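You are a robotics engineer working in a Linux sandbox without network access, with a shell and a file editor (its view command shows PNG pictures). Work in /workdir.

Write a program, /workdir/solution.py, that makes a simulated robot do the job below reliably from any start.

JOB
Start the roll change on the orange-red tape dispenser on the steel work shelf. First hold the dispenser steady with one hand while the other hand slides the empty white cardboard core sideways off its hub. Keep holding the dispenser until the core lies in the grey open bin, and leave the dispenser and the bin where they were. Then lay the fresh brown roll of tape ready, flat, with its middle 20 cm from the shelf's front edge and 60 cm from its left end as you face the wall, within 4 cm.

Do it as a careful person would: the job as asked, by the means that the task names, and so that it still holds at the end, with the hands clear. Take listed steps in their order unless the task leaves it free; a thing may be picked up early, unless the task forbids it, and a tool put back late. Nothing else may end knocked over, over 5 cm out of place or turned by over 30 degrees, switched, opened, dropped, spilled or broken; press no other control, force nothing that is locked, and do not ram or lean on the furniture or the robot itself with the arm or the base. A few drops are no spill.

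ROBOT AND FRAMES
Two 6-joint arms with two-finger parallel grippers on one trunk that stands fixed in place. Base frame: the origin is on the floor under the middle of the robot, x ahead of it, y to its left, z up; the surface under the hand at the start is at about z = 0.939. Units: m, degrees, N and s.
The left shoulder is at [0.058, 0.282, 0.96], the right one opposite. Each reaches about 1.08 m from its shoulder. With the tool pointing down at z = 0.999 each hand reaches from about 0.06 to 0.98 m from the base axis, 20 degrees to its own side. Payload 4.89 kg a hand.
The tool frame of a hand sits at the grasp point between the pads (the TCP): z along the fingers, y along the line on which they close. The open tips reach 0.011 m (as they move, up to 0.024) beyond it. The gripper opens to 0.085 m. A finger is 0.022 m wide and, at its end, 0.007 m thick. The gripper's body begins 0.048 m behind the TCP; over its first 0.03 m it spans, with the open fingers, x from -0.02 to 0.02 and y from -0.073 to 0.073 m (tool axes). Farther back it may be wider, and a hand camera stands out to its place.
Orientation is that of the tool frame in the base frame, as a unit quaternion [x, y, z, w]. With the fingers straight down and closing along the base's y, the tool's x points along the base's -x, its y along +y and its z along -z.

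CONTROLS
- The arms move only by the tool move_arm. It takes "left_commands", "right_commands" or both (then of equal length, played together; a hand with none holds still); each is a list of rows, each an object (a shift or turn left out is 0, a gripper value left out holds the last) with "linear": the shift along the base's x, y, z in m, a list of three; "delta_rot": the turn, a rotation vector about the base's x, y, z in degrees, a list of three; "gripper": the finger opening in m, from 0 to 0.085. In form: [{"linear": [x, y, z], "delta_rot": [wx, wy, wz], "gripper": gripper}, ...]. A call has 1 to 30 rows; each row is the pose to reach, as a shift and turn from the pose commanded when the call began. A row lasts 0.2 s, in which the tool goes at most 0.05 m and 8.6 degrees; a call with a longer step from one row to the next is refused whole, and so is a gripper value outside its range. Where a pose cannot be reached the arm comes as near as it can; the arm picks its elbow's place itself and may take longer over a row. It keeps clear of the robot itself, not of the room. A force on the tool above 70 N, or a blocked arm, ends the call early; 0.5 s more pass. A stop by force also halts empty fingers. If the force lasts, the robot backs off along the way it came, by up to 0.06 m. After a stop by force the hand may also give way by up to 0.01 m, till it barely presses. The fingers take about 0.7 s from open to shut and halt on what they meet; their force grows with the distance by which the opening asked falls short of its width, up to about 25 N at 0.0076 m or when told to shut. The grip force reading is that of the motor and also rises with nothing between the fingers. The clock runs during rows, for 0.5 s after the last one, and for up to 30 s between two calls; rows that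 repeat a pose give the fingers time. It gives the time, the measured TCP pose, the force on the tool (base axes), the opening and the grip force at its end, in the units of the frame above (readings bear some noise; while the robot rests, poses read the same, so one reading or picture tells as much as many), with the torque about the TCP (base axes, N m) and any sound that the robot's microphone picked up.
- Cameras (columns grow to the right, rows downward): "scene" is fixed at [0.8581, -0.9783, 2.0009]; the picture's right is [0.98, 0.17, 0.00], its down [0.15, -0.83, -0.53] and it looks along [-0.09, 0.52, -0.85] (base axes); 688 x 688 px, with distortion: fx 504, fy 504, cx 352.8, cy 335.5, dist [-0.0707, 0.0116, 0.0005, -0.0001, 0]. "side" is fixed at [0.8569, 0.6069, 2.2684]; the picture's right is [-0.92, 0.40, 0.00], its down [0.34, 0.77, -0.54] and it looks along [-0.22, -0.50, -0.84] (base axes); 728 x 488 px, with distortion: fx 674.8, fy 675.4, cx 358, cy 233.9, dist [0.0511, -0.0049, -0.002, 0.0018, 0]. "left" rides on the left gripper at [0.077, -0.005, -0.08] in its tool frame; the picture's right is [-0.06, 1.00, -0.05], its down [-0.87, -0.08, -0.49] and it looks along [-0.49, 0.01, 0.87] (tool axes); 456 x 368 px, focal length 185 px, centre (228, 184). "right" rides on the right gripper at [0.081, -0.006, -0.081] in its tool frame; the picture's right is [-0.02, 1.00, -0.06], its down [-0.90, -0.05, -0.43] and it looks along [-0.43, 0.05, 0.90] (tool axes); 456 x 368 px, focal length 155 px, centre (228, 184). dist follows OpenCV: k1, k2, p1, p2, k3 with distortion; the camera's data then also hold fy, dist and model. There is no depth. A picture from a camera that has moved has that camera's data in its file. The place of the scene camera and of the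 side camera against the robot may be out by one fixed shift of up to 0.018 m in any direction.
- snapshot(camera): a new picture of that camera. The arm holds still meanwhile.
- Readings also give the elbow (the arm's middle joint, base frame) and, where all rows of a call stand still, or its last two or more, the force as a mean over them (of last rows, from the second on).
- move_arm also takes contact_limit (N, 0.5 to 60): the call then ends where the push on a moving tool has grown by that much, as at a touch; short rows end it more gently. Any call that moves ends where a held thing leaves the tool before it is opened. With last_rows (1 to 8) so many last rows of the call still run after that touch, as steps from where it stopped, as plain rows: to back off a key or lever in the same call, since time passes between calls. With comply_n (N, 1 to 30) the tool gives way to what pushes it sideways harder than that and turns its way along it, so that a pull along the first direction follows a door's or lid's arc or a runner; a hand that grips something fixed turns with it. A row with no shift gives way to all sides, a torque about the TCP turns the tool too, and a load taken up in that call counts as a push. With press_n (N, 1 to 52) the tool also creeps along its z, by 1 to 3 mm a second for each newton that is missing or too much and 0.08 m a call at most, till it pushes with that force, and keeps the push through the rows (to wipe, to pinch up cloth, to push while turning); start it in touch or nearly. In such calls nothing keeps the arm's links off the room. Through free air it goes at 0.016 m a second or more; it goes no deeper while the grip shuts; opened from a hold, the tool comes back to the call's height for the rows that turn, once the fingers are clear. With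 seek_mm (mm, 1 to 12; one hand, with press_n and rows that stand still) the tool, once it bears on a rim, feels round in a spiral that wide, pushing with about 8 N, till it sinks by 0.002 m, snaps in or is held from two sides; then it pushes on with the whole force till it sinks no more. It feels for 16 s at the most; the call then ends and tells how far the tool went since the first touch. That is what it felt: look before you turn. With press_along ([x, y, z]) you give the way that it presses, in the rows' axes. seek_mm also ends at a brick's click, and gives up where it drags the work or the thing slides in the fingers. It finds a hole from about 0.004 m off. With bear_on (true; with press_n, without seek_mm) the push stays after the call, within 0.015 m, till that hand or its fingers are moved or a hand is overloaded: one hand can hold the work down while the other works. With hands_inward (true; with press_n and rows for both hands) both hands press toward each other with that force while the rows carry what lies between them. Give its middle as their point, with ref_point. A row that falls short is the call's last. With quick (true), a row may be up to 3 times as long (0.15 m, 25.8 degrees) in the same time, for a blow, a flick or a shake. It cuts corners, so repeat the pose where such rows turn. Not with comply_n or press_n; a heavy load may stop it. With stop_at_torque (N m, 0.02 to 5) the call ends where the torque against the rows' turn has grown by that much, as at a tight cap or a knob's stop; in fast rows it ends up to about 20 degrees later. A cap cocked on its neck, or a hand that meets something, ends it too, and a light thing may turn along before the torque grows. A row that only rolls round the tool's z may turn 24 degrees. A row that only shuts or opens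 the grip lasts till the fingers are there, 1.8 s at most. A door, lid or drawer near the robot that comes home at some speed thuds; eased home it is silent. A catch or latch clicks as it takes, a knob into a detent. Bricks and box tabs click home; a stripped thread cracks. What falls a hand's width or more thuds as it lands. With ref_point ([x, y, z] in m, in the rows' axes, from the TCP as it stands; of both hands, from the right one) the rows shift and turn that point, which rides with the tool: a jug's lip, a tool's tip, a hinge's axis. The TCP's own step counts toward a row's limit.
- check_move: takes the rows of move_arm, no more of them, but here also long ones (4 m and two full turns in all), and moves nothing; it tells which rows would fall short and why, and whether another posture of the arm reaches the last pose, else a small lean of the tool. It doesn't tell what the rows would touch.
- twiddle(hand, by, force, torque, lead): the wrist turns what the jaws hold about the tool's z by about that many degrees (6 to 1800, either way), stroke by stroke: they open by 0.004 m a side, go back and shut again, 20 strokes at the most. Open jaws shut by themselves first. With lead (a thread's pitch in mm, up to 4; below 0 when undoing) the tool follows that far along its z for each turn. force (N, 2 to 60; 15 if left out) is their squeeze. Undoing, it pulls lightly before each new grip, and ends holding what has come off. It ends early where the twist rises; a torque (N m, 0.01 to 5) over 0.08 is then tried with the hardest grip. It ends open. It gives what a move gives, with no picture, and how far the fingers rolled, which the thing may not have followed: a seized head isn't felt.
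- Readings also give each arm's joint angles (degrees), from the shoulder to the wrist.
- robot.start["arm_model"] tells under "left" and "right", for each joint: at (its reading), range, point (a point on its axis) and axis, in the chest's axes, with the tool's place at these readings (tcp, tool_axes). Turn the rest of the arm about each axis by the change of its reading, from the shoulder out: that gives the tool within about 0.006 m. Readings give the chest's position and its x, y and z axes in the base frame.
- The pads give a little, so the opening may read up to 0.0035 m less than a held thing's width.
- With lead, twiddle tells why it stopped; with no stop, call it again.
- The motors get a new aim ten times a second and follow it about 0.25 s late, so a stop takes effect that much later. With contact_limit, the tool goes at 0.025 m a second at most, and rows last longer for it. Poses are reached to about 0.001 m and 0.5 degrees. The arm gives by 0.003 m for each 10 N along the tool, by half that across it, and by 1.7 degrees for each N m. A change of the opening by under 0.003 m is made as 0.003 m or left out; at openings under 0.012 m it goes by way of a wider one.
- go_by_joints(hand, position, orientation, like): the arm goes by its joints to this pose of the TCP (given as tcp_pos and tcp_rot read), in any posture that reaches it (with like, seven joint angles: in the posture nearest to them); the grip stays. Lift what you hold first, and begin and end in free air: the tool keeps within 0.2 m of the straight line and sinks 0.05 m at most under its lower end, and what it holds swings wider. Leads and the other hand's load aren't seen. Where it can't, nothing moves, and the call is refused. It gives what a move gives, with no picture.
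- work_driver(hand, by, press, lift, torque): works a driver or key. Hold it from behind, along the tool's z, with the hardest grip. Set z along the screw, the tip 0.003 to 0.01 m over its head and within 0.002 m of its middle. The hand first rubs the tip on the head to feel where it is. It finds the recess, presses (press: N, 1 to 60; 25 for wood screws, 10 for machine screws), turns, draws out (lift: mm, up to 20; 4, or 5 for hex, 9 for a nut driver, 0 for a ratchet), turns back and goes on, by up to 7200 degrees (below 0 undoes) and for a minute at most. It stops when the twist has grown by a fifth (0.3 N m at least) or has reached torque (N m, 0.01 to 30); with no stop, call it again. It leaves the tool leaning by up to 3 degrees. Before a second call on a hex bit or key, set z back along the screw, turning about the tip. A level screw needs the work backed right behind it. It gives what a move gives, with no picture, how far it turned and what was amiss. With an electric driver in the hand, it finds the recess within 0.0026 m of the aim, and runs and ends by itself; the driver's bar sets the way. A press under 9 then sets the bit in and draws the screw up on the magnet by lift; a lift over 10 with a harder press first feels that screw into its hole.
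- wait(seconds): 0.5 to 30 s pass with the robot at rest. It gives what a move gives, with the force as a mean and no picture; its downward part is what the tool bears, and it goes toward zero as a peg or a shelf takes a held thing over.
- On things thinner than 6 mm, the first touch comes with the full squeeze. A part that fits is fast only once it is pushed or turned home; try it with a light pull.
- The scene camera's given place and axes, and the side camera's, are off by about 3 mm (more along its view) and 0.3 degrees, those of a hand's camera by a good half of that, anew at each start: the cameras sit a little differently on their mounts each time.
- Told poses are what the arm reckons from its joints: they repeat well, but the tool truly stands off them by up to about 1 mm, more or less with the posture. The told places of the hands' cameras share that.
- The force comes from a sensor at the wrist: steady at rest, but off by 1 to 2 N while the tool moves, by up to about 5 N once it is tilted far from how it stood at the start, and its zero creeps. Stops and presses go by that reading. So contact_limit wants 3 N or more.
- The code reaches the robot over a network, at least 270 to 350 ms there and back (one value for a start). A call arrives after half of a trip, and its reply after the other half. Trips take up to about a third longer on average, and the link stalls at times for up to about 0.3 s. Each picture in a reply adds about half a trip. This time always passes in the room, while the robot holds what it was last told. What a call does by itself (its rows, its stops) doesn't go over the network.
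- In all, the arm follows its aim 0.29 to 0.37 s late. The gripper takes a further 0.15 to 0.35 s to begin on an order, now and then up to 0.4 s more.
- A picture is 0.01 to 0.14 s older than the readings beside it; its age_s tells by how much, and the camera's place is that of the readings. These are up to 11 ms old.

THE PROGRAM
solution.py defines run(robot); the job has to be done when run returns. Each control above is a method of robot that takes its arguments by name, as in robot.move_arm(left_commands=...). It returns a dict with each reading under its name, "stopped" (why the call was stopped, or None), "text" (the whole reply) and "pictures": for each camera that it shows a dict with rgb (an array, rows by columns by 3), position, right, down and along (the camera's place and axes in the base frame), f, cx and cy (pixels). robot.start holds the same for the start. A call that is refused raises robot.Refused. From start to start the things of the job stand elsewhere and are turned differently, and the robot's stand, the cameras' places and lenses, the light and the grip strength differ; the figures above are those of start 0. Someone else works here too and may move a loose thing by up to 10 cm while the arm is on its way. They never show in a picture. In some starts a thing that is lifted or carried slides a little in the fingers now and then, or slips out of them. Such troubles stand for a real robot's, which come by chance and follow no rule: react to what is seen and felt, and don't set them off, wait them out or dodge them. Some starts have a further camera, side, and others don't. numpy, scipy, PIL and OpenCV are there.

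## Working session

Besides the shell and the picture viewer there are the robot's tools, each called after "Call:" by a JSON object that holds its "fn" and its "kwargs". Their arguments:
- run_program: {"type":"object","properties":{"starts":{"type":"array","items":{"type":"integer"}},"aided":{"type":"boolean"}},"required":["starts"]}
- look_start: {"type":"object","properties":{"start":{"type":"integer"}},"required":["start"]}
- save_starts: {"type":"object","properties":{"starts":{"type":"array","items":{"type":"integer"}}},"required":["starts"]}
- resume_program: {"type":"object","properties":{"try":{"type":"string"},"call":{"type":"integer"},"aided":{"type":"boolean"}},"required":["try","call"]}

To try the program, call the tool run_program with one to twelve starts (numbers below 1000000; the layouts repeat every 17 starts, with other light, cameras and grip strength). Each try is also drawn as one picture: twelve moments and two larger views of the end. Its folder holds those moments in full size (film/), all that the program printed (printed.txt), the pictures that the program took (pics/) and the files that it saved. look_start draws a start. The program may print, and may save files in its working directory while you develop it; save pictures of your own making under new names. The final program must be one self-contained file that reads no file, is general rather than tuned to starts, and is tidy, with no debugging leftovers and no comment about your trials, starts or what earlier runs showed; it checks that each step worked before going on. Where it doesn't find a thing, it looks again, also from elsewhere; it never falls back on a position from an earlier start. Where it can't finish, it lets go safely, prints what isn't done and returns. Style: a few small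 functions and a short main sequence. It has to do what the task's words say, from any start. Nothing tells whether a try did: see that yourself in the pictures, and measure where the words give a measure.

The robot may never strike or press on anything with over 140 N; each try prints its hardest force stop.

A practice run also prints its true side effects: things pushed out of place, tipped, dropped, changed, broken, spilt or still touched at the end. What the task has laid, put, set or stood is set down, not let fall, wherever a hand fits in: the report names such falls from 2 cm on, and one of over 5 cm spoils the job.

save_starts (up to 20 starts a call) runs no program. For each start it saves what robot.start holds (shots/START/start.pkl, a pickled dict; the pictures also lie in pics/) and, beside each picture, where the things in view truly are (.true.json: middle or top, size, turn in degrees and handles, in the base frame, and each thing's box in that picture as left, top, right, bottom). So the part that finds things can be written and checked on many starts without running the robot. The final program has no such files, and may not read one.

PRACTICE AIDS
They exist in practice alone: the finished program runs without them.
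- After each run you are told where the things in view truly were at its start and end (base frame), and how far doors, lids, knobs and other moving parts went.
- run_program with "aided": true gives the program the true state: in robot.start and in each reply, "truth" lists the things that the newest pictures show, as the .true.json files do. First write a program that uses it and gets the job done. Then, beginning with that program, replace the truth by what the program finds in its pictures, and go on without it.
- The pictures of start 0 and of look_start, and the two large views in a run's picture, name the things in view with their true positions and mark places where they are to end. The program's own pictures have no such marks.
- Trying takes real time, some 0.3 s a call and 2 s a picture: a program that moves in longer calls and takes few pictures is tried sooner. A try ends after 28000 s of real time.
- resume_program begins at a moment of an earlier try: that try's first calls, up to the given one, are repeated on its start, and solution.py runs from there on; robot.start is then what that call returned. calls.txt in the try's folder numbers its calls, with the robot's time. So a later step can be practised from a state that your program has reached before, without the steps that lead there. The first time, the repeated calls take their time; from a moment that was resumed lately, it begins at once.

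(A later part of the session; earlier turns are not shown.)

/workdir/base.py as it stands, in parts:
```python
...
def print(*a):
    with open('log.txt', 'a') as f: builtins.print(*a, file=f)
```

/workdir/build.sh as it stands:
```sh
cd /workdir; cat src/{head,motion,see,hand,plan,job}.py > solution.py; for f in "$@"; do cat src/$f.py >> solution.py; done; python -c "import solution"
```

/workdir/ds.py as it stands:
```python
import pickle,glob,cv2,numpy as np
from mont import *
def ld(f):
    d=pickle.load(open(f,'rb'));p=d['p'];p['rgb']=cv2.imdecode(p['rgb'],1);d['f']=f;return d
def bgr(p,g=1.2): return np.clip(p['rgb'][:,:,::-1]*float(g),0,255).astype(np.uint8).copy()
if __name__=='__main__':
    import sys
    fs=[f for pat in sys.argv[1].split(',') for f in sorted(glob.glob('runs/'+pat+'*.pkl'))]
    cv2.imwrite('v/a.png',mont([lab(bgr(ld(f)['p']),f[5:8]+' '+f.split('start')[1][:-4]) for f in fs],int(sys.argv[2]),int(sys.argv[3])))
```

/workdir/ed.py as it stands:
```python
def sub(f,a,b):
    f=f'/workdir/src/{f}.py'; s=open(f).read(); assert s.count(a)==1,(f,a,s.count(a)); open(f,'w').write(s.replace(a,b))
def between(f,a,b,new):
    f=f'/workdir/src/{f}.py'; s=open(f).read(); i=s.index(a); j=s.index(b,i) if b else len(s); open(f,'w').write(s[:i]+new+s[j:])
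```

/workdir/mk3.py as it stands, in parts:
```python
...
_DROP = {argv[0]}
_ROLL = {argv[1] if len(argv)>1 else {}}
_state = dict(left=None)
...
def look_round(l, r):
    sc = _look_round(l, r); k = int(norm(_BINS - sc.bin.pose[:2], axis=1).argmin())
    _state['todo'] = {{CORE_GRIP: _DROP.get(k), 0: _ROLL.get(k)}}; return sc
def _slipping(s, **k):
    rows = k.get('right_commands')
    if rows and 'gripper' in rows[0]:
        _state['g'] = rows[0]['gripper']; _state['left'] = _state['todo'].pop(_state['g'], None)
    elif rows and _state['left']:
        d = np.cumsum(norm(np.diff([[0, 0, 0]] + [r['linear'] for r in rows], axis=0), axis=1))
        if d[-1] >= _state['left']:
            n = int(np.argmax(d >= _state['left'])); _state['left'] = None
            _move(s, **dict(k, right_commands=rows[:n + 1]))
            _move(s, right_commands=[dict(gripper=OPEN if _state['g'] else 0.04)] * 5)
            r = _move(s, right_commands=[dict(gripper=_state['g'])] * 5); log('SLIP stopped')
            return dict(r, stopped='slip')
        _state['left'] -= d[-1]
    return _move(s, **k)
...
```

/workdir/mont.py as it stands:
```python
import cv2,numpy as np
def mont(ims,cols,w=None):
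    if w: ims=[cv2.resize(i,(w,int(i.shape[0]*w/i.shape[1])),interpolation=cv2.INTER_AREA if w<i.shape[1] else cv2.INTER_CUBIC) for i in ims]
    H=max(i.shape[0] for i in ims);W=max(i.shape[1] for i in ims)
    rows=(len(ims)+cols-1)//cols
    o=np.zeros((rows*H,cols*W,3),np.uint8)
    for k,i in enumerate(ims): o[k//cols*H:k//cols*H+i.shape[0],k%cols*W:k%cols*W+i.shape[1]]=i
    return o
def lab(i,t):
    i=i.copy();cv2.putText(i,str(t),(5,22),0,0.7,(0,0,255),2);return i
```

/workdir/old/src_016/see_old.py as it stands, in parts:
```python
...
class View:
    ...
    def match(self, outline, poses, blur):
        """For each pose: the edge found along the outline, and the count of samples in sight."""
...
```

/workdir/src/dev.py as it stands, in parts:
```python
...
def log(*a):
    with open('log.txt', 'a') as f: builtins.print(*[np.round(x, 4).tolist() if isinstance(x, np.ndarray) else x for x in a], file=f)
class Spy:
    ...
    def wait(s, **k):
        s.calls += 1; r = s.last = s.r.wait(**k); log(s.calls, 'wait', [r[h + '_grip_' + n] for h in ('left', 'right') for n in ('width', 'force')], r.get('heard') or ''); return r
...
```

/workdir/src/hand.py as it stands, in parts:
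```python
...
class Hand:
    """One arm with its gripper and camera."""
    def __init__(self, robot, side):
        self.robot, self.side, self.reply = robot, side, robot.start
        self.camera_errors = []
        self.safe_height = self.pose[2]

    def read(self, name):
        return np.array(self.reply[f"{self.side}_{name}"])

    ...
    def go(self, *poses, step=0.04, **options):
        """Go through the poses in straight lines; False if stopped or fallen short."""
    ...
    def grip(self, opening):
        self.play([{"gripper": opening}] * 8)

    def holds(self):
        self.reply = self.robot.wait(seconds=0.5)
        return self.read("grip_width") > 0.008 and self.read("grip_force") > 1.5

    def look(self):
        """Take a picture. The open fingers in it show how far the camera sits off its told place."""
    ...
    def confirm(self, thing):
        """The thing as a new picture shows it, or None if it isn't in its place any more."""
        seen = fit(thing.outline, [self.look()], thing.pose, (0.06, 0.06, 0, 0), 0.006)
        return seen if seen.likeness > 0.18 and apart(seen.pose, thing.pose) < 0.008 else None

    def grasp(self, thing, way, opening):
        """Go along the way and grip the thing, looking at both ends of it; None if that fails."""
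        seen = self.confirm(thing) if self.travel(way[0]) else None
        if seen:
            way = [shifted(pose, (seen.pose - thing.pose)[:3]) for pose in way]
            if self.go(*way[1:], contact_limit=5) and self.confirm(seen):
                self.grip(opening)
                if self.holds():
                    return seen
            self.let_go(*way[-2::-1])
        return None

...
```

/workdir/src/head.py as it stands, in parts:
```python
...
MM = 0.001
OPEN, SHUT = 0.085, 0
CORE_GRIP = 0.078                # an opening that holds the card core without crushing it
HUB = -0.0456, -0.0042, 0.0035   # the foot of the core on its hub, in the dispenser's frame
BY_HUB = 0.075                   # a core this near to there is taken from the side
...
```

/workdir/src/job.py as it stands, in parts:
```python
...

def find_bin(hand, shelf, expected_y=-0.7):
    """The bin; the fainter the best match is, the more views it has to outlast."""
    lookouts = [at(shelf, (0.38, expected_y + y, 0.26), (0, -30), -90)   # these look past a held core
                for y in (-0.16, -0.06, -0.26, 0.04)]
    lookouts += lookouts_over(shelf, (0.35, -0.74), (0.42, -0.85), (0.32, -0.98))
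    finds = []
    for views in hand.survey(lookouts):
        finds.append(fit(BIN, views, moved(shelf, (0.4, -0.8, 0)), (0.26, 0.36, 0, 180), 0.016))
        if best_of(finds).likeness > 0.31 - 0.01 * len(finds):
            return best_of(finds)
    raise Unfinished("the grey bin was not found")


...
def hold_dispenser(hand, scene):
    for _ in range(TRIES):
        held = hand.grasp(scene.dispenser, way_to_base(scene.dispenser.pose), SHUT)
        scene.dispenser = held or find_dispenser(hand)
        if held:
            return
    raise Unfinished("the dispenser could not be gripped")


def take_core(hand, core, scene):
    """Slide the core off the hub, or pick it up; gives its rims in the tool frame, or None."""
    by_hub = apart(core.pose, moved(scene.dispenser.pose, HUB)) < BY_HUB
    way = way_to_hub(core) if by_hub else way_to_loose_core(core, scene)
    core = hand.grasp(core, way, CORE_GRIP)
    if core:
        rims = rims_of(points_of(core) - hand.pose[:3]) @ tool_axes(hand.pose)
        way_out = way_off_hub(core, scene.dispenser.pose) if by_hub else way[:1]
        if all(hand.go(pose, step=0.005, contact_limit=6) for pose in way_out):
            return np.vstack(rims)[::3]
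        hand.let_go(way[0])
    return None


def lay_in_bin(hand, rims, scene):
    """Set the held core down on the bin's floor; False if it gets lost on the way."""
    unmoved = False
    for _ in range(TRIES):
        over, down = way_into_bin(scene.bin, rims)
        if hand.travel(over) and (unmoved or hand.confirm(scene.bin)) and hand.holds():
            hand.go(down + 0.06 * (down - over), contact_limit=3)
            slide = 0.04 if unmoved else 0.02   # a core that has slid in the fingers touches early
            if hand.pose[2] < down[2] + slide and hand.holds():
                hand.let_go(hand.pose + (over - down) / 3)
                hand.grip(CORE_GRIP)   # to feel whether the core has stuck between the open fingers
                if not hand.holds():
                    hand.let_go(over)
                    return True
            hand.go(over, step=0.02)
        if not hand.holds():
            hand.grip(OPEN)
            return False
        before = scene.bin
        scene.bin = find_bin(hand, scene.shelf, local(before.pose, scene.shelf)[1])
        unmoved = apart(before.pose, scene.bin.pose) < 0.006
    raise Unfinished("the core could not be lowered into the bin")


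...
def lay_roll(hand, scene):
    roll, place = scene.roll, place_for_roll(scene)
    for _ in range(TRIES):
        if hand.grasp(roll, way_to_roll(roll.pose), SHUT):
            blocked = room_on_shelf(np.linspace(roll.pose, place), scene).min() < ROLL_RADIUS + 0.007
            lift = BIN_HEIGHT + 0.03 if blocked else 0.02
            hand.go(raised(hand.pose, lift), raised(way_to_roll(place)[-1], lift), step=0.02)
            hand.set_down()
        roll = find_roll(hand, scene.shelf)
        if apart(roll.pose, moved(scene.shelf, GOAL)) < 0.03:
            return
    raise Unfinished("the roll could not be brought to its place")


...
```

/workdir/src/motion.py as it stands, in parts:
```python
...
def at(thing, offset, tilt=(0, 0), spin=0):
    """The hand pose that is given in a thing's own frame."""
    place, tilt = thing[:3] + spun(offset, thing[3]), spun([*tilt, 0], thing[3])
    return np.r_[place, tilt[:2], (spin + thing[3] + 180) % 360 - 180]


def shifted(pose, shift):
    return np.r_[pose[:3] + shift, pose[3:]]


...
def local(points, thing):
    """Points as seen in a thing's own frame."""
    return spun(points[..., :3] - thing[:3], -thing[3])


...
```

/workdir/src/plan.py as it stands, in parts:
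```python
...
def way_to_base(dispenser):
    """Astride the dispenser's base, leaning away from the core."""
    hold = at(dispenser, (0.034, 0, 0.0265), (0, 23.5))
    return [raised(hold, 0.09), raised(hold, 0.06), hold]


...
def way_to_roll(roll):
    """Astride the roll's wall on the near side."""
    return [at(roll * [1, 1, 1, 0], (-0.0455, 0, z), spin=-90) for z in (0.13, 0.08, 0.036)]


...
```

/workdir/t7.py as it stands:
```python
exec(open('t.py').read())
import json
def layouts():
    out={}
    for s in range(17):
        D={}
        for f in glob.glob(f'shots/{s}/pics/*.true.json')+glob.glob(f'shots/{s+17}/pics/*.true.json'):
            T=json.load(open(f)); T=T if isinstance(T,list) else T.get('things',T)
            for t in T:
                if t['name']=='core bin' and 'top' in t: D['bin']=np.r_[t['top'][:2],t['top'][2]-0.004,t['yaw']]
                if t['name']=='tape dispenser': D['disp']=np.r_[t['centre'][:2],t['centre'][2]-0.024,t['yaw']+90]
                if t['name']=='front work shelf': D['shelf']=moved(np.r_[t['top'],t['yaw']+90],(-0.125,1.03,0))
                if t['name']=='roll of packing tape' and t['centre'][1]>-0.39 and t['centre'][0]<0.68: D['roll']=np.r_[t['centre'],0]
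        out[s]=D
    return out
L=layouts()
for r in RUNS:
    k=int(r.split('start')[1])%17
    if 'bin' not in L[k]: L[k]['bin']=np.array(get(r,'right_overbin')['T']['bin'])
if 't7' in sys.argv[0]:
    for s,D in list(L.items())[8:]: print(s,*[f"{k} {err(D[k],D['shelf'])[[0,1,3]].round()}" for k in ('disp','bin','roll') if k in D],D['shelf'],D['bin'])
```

View /workdir/v/a.png

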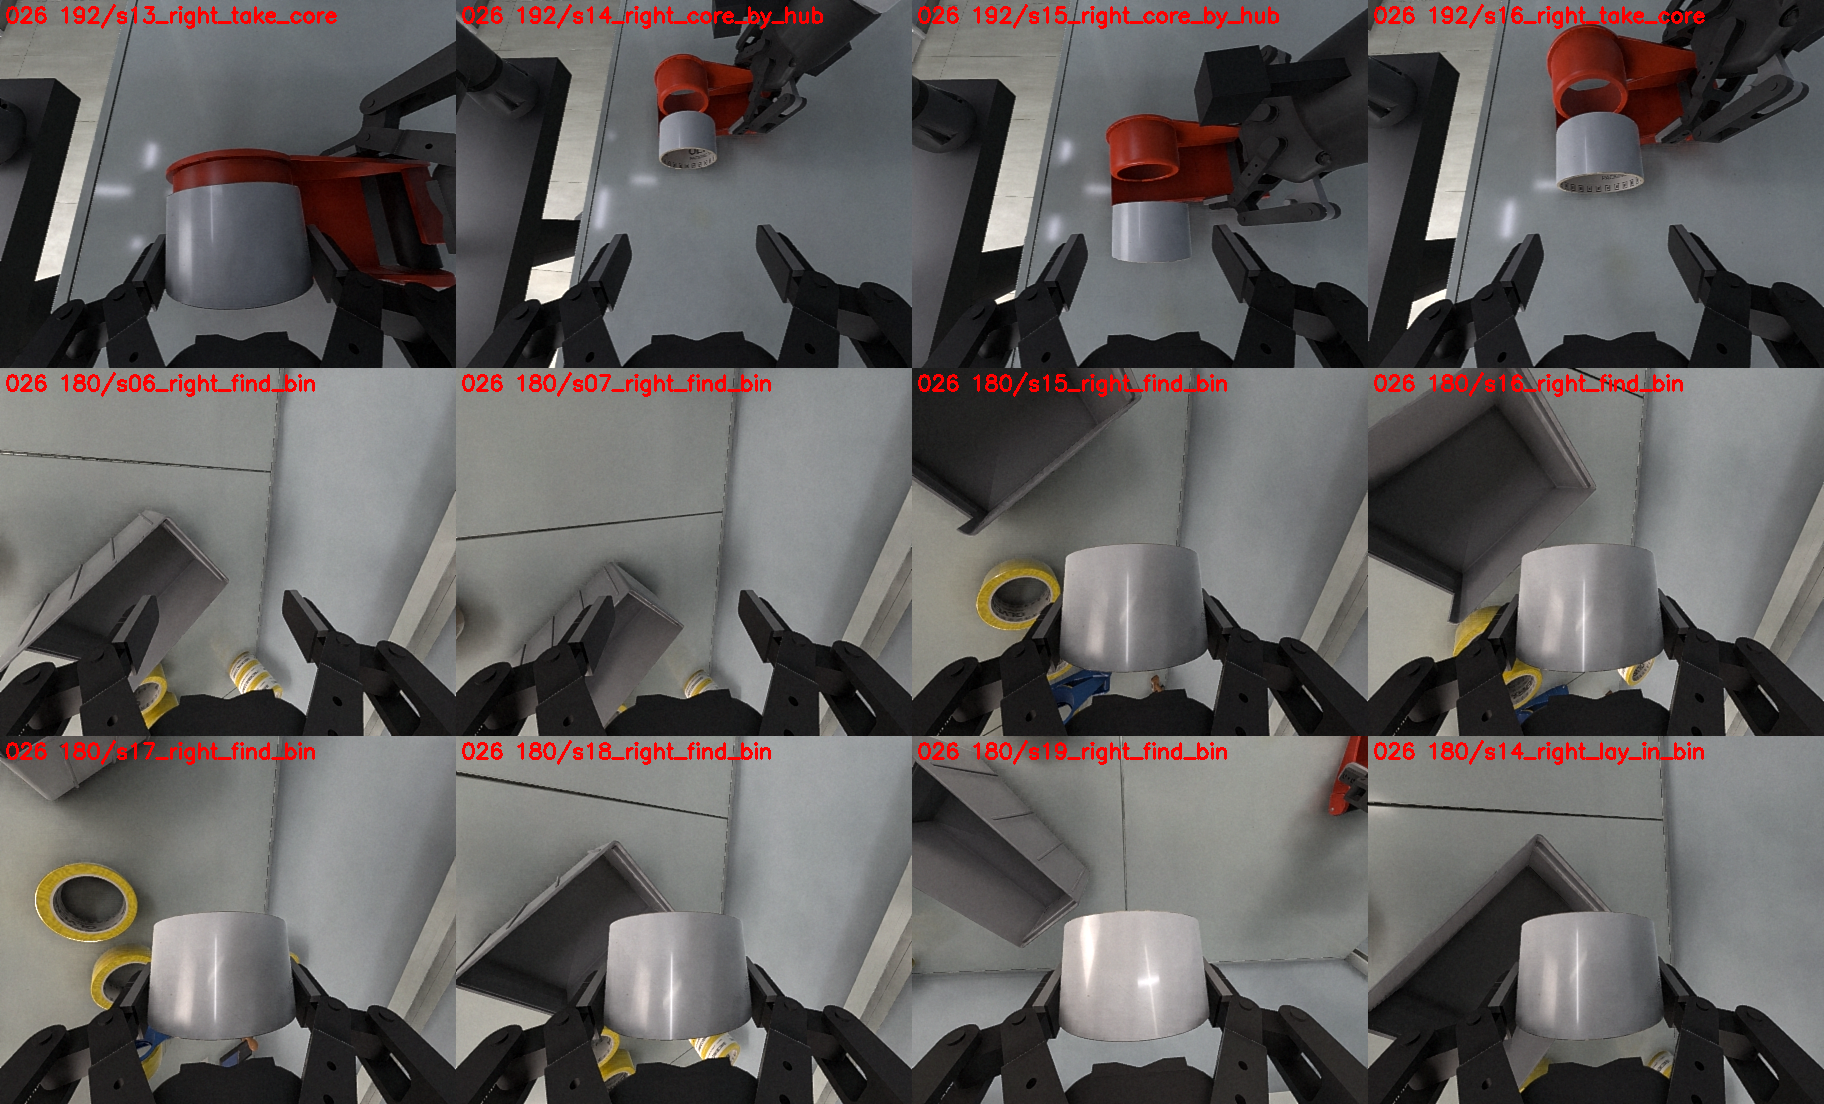

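```bash
cd /workdir && cat > t23.py <<'E'
import glob,re
for f in sorted(glob.glob('runs/01[3-9]*/log.txt')+glob.glob('runs/02*/log.txt')):
    out=[];on=False;lf=''
    for l in open(f):
        if l.startswith('>> take_core'): on=True; out.append('|');n=0
        if l.startswith('>> lay_roll'): break
        m=re.match(r'\d+ r .* w (\S+) (\S+)',l)
        w=re.match(r'\d+ wait \[\S+ (\S+),',l)
        if w and not lf: lf=w[1]
        if on and m and float(m[1])<.084:
            n+=1
            if n in(1,3,4): out.append(f'{float(m[1])*1000:.1f}/{float(m[2]):.0f}')
    print(f[5:8],f.split('start')[1][:-8],lf,*out[:12])
E
python t23.py; python ds.py '026_start192/s13*,026_start192/s17*,026_start192/s29*' 3 640
```

```text
013 102 54.3 | 80.4/8 80.4/7 80.4/7 | | | |
013 104 29.2 | 80.8/6 80.4/5 80.0/4
013 105 89.3 | 80.0/10 80.0/10 80.0/11
013 106 69.1 | 81.6/17 80.3/10 80.3/10
013 107 75.1 | 81.5/29 78.0/0
013 108 73.8 | 80.3/12 80.3/11 80.0/8 | | | |
013 109 21.7 | 80.9/6 80.9/6 80.9/6
013 110 60.9 | 81.2/15 80.4/9 80.4/9 |
014 119 48.4 | 80.2/7 80.2/7 79.9/6
014 120 43.5 | 80.6/8 80.6/6 80.6/6
014 121 83.3 | 79.9/10 79.9/10 79.9/10
014 122 91.3 | 80.0/11 80.0/11 80.0/11
014 123 54.7 | 80.3/10 80.3/8 80.3/8
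014 124 63.2 | 80.4/10 80.4/10 79.9/7
014 125 54.4 | 80.3/8 80.3/8 80.3/8
014 126 26.0 | 80.7/7 80.4/7 80.4/6
015 102 54.1 | 81.6/16 79.9/10 79.9/9
015 107 75.0 | 80.1/14 80.1/14 80.1/13
015 108 73.8 | 81.2/16 80.3/10 80.3/10
015 111 88.6 | 80.0/11 80.4/11 79.6/8
015 112 54.7 | 81.6/14 80.4/8 80.4/9
015 113 83.4 | 81.6/19 80.0/10 80.0/9
016 114 58.9 | 80.3/9 80.3/9 80.3/9 | | 80.8/12 80.3/11 | |
016 115 65.7 | 81.7/16 80.5/9 81.2/14 | 80.0/9 80.0/10 80.0/9
016 116 63.7 | 80.9/13 80.4/9 79.9/8
016 117 69.7 | 80.3/9 80.3/9 79.9/8 | 79.5/8 79.5/7 79.5/7
016 118 27.8 | 80.4/7 80.4/7 80.4/7
016 136 43.9 | 80.0/10 80.0/10 80.0/10 | 80.0/6 80.0/6 80.0/5
016 137 79.6 | 81.6/23 79.9/12 79.9/12
016 138 54.7 | 81.5/16 80.5/10 80.5/10 | | | |
017 114 59.2 | 80.3/8 80.3/9 80.8/11 | 80.8/12 80.3/10 | 80.3/9 80.3/9 | 80.8/12
017 115 64.5 | 80.5/12 80.5/9 80.7/13 | 80.7/13 80.5/10 80.0/9
017 116 64.3 | 80.4/9 80.4/9 80.4/10 | 79.7/9 79.7/8 79.7/8
017 117 70.6 | 80.3/10 80.3/10 80.3/10 | 80.3/10 80.3/10 80.3/10
017 118 27.8 | 80.4/7 80.4/7 80.4/7 | 81.5/10 81.5/10 80.4/7
017 136 44.0 | 80.3/8 80.3/7 80.3/9 | 80.0/8 80.0/8 80.0/7
017 137 79.2 | 80.4/11 80.4/10 80.4/10
017 138 54.8 | 81.5/16 80.1/10 80.1/10 | 80.1/6 80.1/7 80.1/6
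018 114 59.2 | 80.3/9 80.3/8 80.3/10 | 80.8/12 80.3/10 80.3/11
018 116 63.4 | 81.6/16 80.4/9 81.6/16 | 80.9/12 80.4/9 79.7/7
018 137 79.2 | 81.6/23 79.9/13 79.9/12 |
018 139 46.2 | 80.5/8 80.5/8 81.2/14 | 80.9/13 79.9/10 79.5/9
018 140 24.8 | 80.9/5 80.9/6 80.9/5 | 80.2/4 80.2/4 79.9/4
018 141 33.3 | 81.2/13 80.3/9 80.3/9 | 80.3/9 80.3/9 80.3/9
019 137 79.2 | 81.1/16 80.4/10 80.4/10 | 80.9/15 80.9/14 80.9/14
019 142 29.9 | 79.9/8 79.9/7 79.9/7
019 143 42.4 | 80.3/11 80.0/9 80.0/10
019 144 54.6 | 81.8/14 80.3/8 80.3/9 | 80.3/9 79.9/8 79.9/9
019 145 46.2 | 81.6/13 80.4/9 80.4/8 | 80.4/9 80.4/8 80.4/8
019 146 50.1 | 81.6/15 80.4/9 80.4/9
020 102 54.1 | 80.4/8 80.4/9 80.4/8
020 142 29.4 | 80.5/8 80.5/7 80.5/8
020 145 46.8 | 80.4/8 80.4/8 80.4/7
020 147 26.2 | 80.4/5 80.4/5 80.4/5
022 34008 22.8 | 80.3/7 80.3/6 80.3/7
022 724738 27.7 | | 80.9/7 80.9/8 80.3/6
023 16 45.8 | 80.3/8 80.3/8 80.3/8
023 34008 22.4 | 80.3/7 80.3/7 80.3/6
023 401135 42.7 | 80.4/7 80.4/7 80.4/7
023 695674 87.8 | 81.6/22 80.0/11 79.6/9
023 724738 27.6 | 80.3/7 80.3/7 80.3/7
023 9 83.2 | 81.5/24 80.0/13 79.6/10
024 170 35.8 | 80.4/9 80.4/8 79.5/7
024 171 84.0 | 81.6/24 80.0/13 80.0/14
024 172 31.4 | 80.8/6 80.8/6 80.8/6
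024 173 70.5 | 80.0/9 80.0/9 79.6/7
024 174 26.7 | 80.3/6 80.3/7 79.9/6
024 175 65.9 | 80.2/10 80.2/10 80.2/9
024 176 86.1 | 80.3/13 80.0/10 80.0/11
024 177 70.4 | 81.3/22 79.6/7 79.2/4
024 178 27.9 | 80.6/7 80.6/7 80.2/6
025 179 92.1 | 80.0/10 80.0/11 79.6/10
025 180 21.0 | 80.7/5 80.7/4 80.7/4
025 181 49.7 | 81.6/14 80.3/8 80.3/8
025 182 75.1 | 80.4/11 80.4/10 80.4/10
025 183 55.1 | 80.9/11 80.2/8 79.9/6
025 184 46.6 | 81.5/18 80.0/12 79.7/6
025 185 42.7 | 80.3/10 80.3/9 80.3/10 | | | 78.5/0 | 78.5/1
025 186 78.1 | 80.5/10 80.5/10 80.5/10
025 187 67.8 | 80.0/14 80.0/13 80.0/13
026 180 20.3 | 80.7/5 80.7/4 80.7/4
026 182 75.5 | 80.8/14 80.4/10 80.4/10
026 185 42.6 | 81.6/16 80.1/11 80.1/11
026 190 72.4 | 80.3/10 80.3/10 80.6/15 | 80.6/14 80.0/10 80.0/9
026 192 67.9 | 81.1/25 78.0/0 | 78.0/0 | 78.0/0 | 78.0/0 | 78.0/0
026 200 55.6 | 81.6/16 80.0/9 80.0/10 | 81.6/16 81.6/16 81.6/16
```

View /workdir/v/a.png

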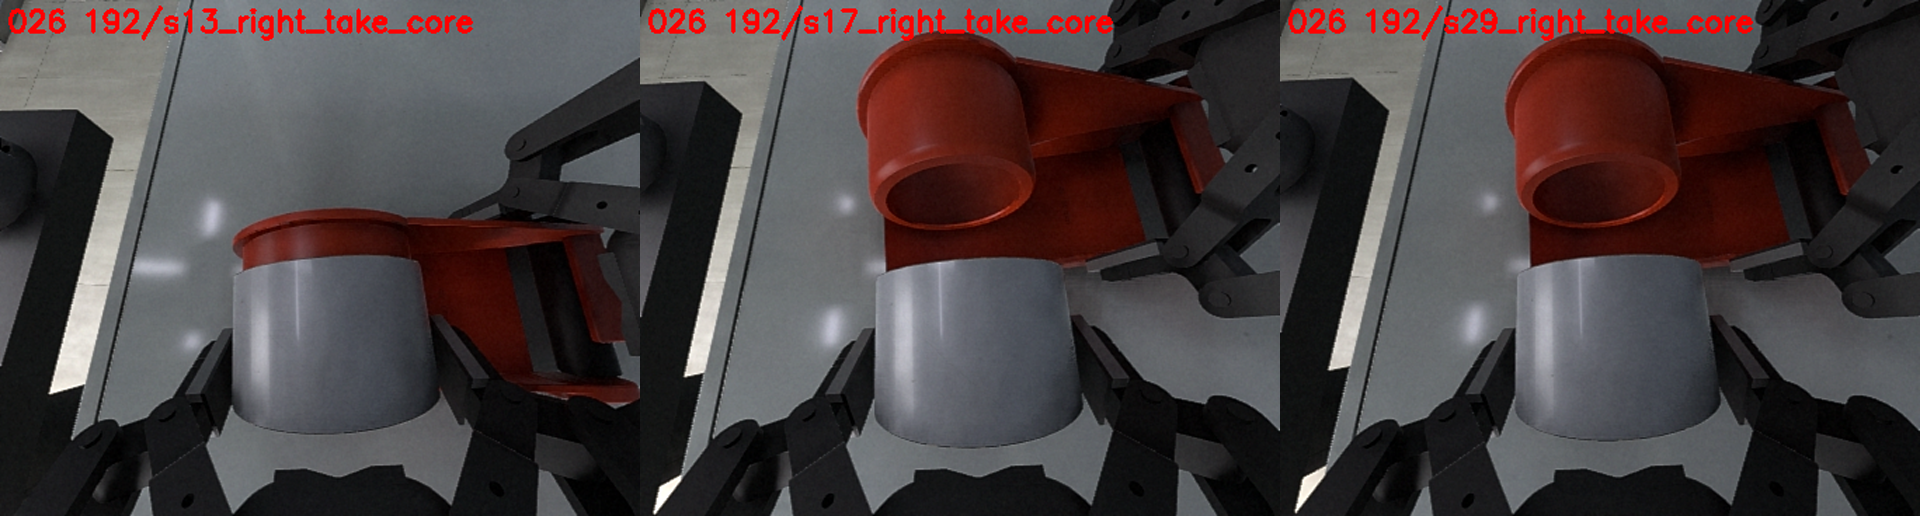

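```bash
cd /workdir && cat > src/dev5.py <<'E'

def run(robot):
    h = Hand(robot, 'right')
    def show(t): print(t, h.read('grip_width'), h.read('grip_force'), h.read('ft_force'), h.reply['stopped'], h.reply.get('heard'))
    show('start'); h.look()
    for w in .078, .075, .072, .069:
        h.grip(w); show(w); h.look()
        if h.read('grip_force') > 12: break
    h.go(shifted(h.pose, [0, -.02, .02]), step=.005); show('up'); h.look()
    h.reply = robot.wait(seconds=10); show('wait')
    print(h.reply['text'][-500:])
E
bash build.sh dev5; sed -n 28,46p runs/026_start192/calls.txt | cut -c1-120; sed -n '/>> take_core/,+22p' runs/013_start107/log.txt | cut -c1-220
```

```text
28 60.3 s snapshot
29 65.7 s move_arm
30 66.1 s snapshot
31 69.5 s move_arm
32 70.8 s wait
33 72.4 s move_arm
34 77.2 s move_arm
35 80.0 s move_arm
36 81.4 s move_arm
37 84.1 s move_arm
38 84.4 s snapshot
39 87.3 s move_arm
40 87.7 s snapshot
41 106.2 s move_arm
42 106.6 s snapshot
43 112.1 s move_arm
44 112.4 s snapshot
45 115.8 s move_arm
46 117.1 s wait
>> take_core
19 r 40.6 20 [0.5643, 0.1826, 1.0251] e [0.2, -0.6, 0.5] F [-0.1, 2.1, -0.9] w 0.0851 0.0  
20 snap 8 right
   fit CORE_ON_EDGE 1 0.55 [0.5565, 0.2596, 0.9378, 5.8955] d [0.2, 0.9, 0.0, -0.0]
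21 r 46.4 3 [0.5573, 0.2489, 0.9775] e [-0.3, 0.2, -0.3] F [-0.3, 2.1, -1.5] w 0.0851 0.1  
22 snap 9 right
   fit CORE_ON_EDGE 1 0.43 [0.5573, 0.2587, 0.9378, 5.4051] d [0.8, -0.9, 0.0, -0.5]
23 r 50.1 8 [0.5573, 0.2489, 0.9778] e [0.0, 0.0, 0.3] F [-0.7, 2.0, -1.3] w 0.0815 28.7  
24 wait [0.0788, 75.4, 0.0815, 29.3] 
25 wait [0.0788, 75.2, 0.0815, 28.6] 
26 r 54.5 3 [0.5586, 0.2491, 0.9887] e [0.3, 0.1, -0.1] F [0.0, 2.5, -2.1] w 0.0815 29.1  
27 wait [0.0788, 75.6, 0.0815, 28.5] 
28 r 58.0 15 [0.5608, 0.2294, 0.9891] e [-4.7, 50.0, 0.3] F [0.9, 1.7, -1.5] w 0.0851 0.0 stopped in row 7 (right hand): the force on the tool changed by as much as  
29 wait [0.0788, 75.0, 0.0801, 17.5] 
30 r 62.8 11 [0.5666, 0.1798, 0.9878] e [1.1, 0.4, -1.0] F [0.4, 2.0, -1.6] w 0.078 0.0 stopped in row 11 (right hand): the held thing left the tool; the commanded crack
31 r 65.8 8 [0.5665, 0.1798, 0.9879] e [-0.1, 0.0, 0.1] F [0.4, 2.1, -1.7] w 0.0847 0.2  
32 r 67.2 2 [0.5655, 0.1792, 1.0189] e [0.0, -0.2, 0.1] F [-0.3, 2.1, -2.1] w 0.0847 0.1  
33 r 69.8 8 [0.5654, 0.1792, 1.0189] e [-0.1, 0.0, 0.0] F [-0.3, 2.3, -2.2] w 0.0847 0.1  
>> find_core
34 r 72.5 8 [0.5636, 0.1832, 1.025] e [-0.5, 0.1, 0.2] F [0.5, 2.0, -1.1] w 0.0847 0.0  
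35 snap 10 right
   fit CORE_ON_EDGE 1 0.31 [0.5572, 0.2706, 0.9378, 8.2011] d [-1.1, 31.9, 0.0, 2.3]
36 r 77.9 19 [0.5248, 0.0047, 1.2244] e [0.6, -0.5, 0.1] F [-0.1, -0.3, 0.1] w 0.0847 0.1  
```

Call:
{"fn": "resume_program", "kwargs": {"try": "026_start192", "call": 44}}

```text
start 192: the program ran to its end; ended at 141 s after 12 calls; force stops 0; side effects: core broken; dispenser right is still touched; core is still touched; picture: runs/027_start192/film.png
truly, at the start (base frame, m): tape dispenser middle [0.602, 0.267, 0.959], turned -84.0 degrees; empty tape core middle [0.557, 0.258, 0.98], turned 6.0 degrees; core bin top [0.963, -0.295, 0.939], turned -44.0 degrees; roll of packing tape middle [0.569, -0.371, 0.959], turned -85.0 degrees; front work shelf top [0.522, -0.404, 0.936], turned -91.0 degrees; tape end middle [0.616, -0.393, 0.959], turned to -0.0 degrees (shut 0.0, open 110.0); tape end middle [0.603, -0.41, 0.959], turned to -0.0 degrees (shut 0.0, open 110.0); tape end middle [0.584, -0.421, 0.959], turned to 0.0 degrees (shut 0.0, open 110.0); right hub arm middle [0.575, 0.28, 0.98], turned to -0.0 degrees (shut 0.0, open 42.0); tape end middle [0.658, -0.582, 0.959], turned to 0.0 degrees (shut 0.0, open 110.0); roll of packing tape middle [0.708, -0.571, 0.959], turned 109.0 degrees
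truly, at the end (base frame, m): tape dispenser middle [0.602, 0.267, 0.959], turned -84.0 degrees; empty tape core middle [0.563, 0.191, 0.976], turned 3.0 degrees; core bin top [0.963, -0.295, 0.939], turned -44.0 degrees; roll of packing tape middle [0.569, -0.371, 0.959], turned -85.0 degrees; front work shelf top [0.522, -0.404, 0.936], turned -91.0 degrees; right tape roller middle [0.684, 0.275, 0.952], turned to 0.0 degrees (shut 0.0, open 360.0); right hub arm middle [0.576, 0.281, 0.98], turned to -0.0 degrees (shut 0.0, open 42.0)
truly, parts that move: tape end turns from 0 (shut) to 110 (open) degrees: -0 at the start, -0 to -0 on the way, -0 at the end; tape end turns from 0 (shut) to 110 (open) degrees: -0 at the start, -0 to -0 on the way, -0 at the end; tape end turns from 0 (shut) to 110 (open) degrees: 0 at the start, 0 to 0 on the way, 0 at the end; right hub arm turns from 0 (shut) to 42 (open) degrees: -0 at the start, -0 to 3.7 on the way, -0 at the end; tape end turns from 0 (shut) to 110 (open) degrees: 0 at the start, 0 to 0 on the way, 0 at the end; right tape roller turns from 0 (shut) to 360 (open) degrees: 0 at the start, 0 to 0 on the way, 0 at the end; tape end turns from 0 (shut) to 110 (open) degrees: 0 at the start, 0 to 0 on the way, 0 at the end
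start 0.0852 0.0 [ 0.8  0.2 -0.3] None None
0.078 0.078 0.1 [ 0.7  0.4 -0.1] None None
0.075 0.076 9.6 [0.9 0.2 1.5] None None
0.072 0.0725 0.0 [ 1.  -0.1 -0.5] stopped in row 8 (right hand): the held thing left the tool; the commanded pose is now the measured one crack
0.069 0.0691 0.1 [ 0.8  0.2 -0.7] None None
up 0.0691 0.2 [ 0.6  0.1 -0.8] None None
wait 0.0691 0.0 [ 0.7  0.2 -0.9] None None
6, 83.0, 87.5, 5.8]
left_elbow: [0.264, 0.4109, 1.333]
right_tcp_pos: [0.5646, 0.1666, 0.9904]
right_tcp_rot: [0.655, 0.694, 0.206, -0.219]
right_ft_force: [0.7, 0.2, -0.9]
right_mean force: [0.71, 0.21, -0.83]
right_ft_torque: [0.06, 0.07, 0.07]
right_grip_width: 0.0691
right_grip_force: 0.0
right_joint angles: [29.8, 30.7, 0.0, 84.4, 132.4, 59.1, 121.3]
right_elbow: [0.2451, -0.3059, 1.3248]
chest position: [-0.0002, -0.0, 0.9599]
chest axes: [[1.0, 0.0, 0.0], [0.0, 1.0, 0.0], [0.0, 0.0, 1.0]]
```

```bash
cd /workdir && cat > src/dev5.py <<'E'

def run(robot):
    h = Hand(robot, 'right')
    def show(t): print(t, h.read('grip_width'), h.read('grip_force'), h.reply['stopped'] or '', h.reply.get('heard') or '', end=' | ')
    for w in .081, .080, .079, .080, .078, .080, .078, .080:
        h.grip(w); show(w); h.reply = robot.wait(seconds=5); show('w'); h.grip(OPEN); print()
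E
bash build.sh dev5; ls runs/00[2-8]*/printed.txt | head -20; grep -il "crack" runs/*/printed.txt runs/*/log.txt
```

```text
runs/002_start15/printed.txt
runs/003_start15/printed.txt
runs/004_start1/printed.txt
runs/004_start12/printed.txt
runs/004_start15/printed.txt
runs/004_start16/printed.txt
runs/006_start15/printed.txt
runs/006_start16/printed.txt
runs/007_start0/printed.txt
runs/007_start1/printed.txt
runs/007_start2/printed.txt
runs/007_start3/printed.txt
runs/007_start4/printed.txt
runs/007_start5/printed.txt
runs/008_start0/printed.txt
runs/008_start3/printed.txt
runs/008_start4/printed.txt
runs/027_start192/printed.txt
runs/006_start15/log.txt
runs/006_start16/log.txt
runs/008_start3/log.txt
runs/013_start107/log.txt
```

Call:
{"fn": "resume_program", "kwargs": {"try": "026_start192", "call": 30}}

```text
start 192: the program ran to its end; ended at 161 s after 24 calls; force stops 0; side effects: dispenser right is still touched; picture: runs/028_start192/film.png
truly, at the start (base frame, m): tape dispenser middle [0.602, 0.267, 0.959], turned -84.0 degrees; empty tape core middle [0.557, 0.258, 0.98], turned 6.0 degrees; core bin top [0.963, -0.295, 0.939], turned -44.0 degrees; roll of packing tape middle [0.569, -0.371, 0.959], turned -85.0 degrees; front work shelf top [0.522, -0.404, 0.936], turned -91.0 degrees; tape end middle [0.616, -0.393, 0.959], turned to -0.0 degrees (shut 0.0, open 110.0); tape end middle [0.603, -0.41, 0.959], turned to -0.0 degrees (shut 0.0, open 110.0); tape end middle [0.584, -0.421, 0.959], turned to 0.0 degrees (shut 0.0, open 110.0); right hub arm middle [0.575, 0.28, 0.98], turned to -0.0 degrees (shut 0.0, open 42.0); tape end middle [0.658, -0.582, 0.959], turned to 0.0 degrees (shut 0.0, open 110.0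); roll of packing tape middle [0.708, -0.571, 0.959], turned 109.0 degrees
truly, at the end (base frame, m): tape dispenser middle [0.602, 0.267, 0.959], turned -84.0 degrees; empty tape core middle [0.557, 0.258, 0.98], turned 6.0 degrees; core bin top [0.963, -0.295, 0.939], turned -44.0 degrees; roll of packing tape middle [0.569, -0.371, 0.959], turned -85.0 degrees; front work shelf top [0.522, -0.404, 0.936], turned -91.0 degrees; right hub arm middle [0.575, 0.28, 0.98], turned to -0.0 degrees (shut 0.0, open 42.0); right tape roller middle [0.684, 0.275, 0.951], turned to 0.0 degrees (shut 0.0, open 360.0)
truly, parts that move: tape end turns from 0 (shut) to 110 (open) degrees: -0 at the start, -0 to -0 on the way, -0 at the end; tape end turns from 0 (shut) to 110 (open) degrees: -0 at the start, -0 to -0 on the way, -0 at the end; tape end turns from 0 (shut) to 110 (open) degrees: 0 at the start, 0 to 0 on the way, 0 at the end; right hub arm turns from 0 (shut) to 42 (open) degrees: -0 at the start, -0 to -0 on the way, -0 at the end; tape end turns from 0 (shut) to 110 (open) degrees: 0 at the start, 0 to 0 on the way, 0 at the end; right tape roller turns from 0 (shut) to 360 (open) degrees: 0 at the start, 0 to 0 on the way, 0 at the end; tape end turns from 0 (shut) to 110 (open) degrees: 0 at the start, 0 to 0 on the way, 0 at the end
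0.081 0.0811 0.8   | w 0.0811 0.1   | 
0.08 0.0808 2.9   | w 0.0808 3.0   | 
0.079 0.08 10.7   | w 0.08 10.2   | 
0.08 0.0808 2.8   | w 0.0808 2.4   | 
0.078 0.0811 23.6   | w 0.0811 24.0   | 
0.08 0.0808 2.3   | w 0.0808 1.5   | 
0.078 0.0811 24.4   | w 0.0811 24.7   | 
0.08 0.0808 2.7   | w 0.0808 1.8   |
```

```bash
cd /workdir && for r in 006_start15 006_start16 008_start3; do echo $r; grep -B7 -m1 crack runs/$r/log.txt | sed 's/\[[^]]*\]//g' | cut -c1-150; done; grep -h -o "w 0.0[78][0-9]* [0-9.]*" runs/009_start6/log.txt | head -20 | tr '\n' ' '
```

```text
006_start15
## 1     0.0787 0.0817  None 
## 2     0.0787 0.079  None 
## 3     0.0787 0.079  None 
## 4     0.0787 0.079  None 
## 5     0.0787 0.079  None 
## 6     0.0787 0.079  None 
## 7     0.0787 0.0787  None 
## out     0.0787 0.073  None 
006_start16
## 1     0.0792 0.0818  None 
## 2     0.0792 0.0792  None 
## 3     0.0792 0.0792  None 
## 4     0.0792 0.0792  None 
## 5     0.0792 0.0792  None 
## 6     0.0792 0.0792  None 
## 7     0.0788 0.0792  None 
## out     0.0795 0.0662  None 
008_start3
31 r 72.9 1  e  F  w 0.0801 11.4  
32 r 74.5 1  e  F  w 0.0801 11.9  
33 r 76.9 1  e  F  w 0.0801 11.0  
ask 0.0745
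34 r 79.6 6  e  F  w 0.0771 22.0  
35 r 81.8 6  e  F  w 0.0771 21.6  
ask 0.071
36 r 84.5 6  e  F  w 0.0744 25.5  {'heard': 'crack'}
w 0.0851 0.0 w 0.0851 0.1 w 0.0851 0.1 w 0.0851 0.1 w 0.0851 0.0 w 0.0851 0.0 w 0.0851 0.0 w 0.0788 58.3 w 0.0851 0.1 w 0.0851 0.0 w 0.0851 0.1 w 0.0815 15.3 w 0.0815 15.4 w 0.0815 16.1 w 0.0805 9.5 w 0.0805 9.2 w 0.0805 9.5 w 0.0805 9.0 w 0.0805 9.2 w 0.0805 9.1 
```

```bash
cd /workdir && python - <<'E'
from ed import *
sub('head','''CORE_GRIP = 0.078                # an opening that holds the card core without crushing it
''','''CORE_GRIPS = MM * np.array([80, 79.5, 79, 78.3, 77.5, 76.5, 75.5])   # small steps: card is easily crushed
''')
sub('hand','''        self.camera_errors = []
''','''        self.camera_errors, self.firm_opening = [], SHUT
''')
sub('hand','''    def holds(self):''','''    def tighten(self, openings):
        """Try ever narrower openings till the grip is firm; the fingers need a run-up for each."""
        for opening in openings:
            self.grip(opening)
            if self.holds(force=5):
                self.firm_opening = opening
                return True
            self.grip(OPEN)
        return False

    def holds(self, force=1.5):''')
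sub('hand','self.read("grip_force") > 1.5','self.read("grip_force") > force')
sub('hand','def grasp(self, thing, way, opening):','def grasp(self, thing, way, openings=(SHUT,)):')
sub('hand','''and self.confirm(seen):
                self.grip(opening)
                if self.holds():
                    return seen
''','''and self.confirm(seen) and self.tighten(openings):
                return seen
''')
sub('job','way_to_base(scene.dispenser.pose), SHUT)','way_to_base(scene.dispenser.pose))')
sub('job','way_to_roll(roll.pose), SHUT)','way_to_roll(roll.pose))')
sub('job','hand.grasp(core, way, CORE_GRIP)','hand.grasp(core, way, CORE_GRIPS)')
sub('job','hand.grip(CORE_GRIP)   # to feel whether the core has stuck between the open fingers','hand.grip(hand.firm_opening)   # to feel whether the core has stuck between the fingers')
between('job','def find_bin','    lookouts += lookouts_over','''def find_bin(hand, shelf, expected=(0.51, -0.7, 0)):
    """The bin; the fainter the best match is, the more views it has to outlast."""
    x, y = min(expected[0] - 0.13, 0.38), expected[1]
    lookouts = [at(shelf, (x, y + aside, 0.26), (0, -30), -90)   # these look past a held core
                for aside in (-0.16, -0.06, -0.26, 0.04)]
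''')
sub('job','local(before.pose, scene.shelf)[1]','local(before.pose, scene.shelf)')
sub('job','0.31 - 0.01 * len(finds)','0.36 - 0.02 * len(finds)')
s=open('mk3.py').read()
s=s.replace("{{CORE_GRIP: _DROP.get(k), 0: _ROLL.get(k)}}","{{True: _DROP.get(k), False: _ROLL.get(k)}}")
s=s.replace("""_state['left'] = _state['todo'].pop(_state['g'], None)
    elif rows and _state['left']:""","""_state['left'] = None
    elif rows and _state.get('g', OPEN) < OPEN and not _state['left']: _state['left'] = _state['todo'].pop(bool(_state['g']), None)
    if rows and _state['left']:""")
open('mk3.py','w').write(s)
E
bash build.sh dev
```

```text
(no output)
```

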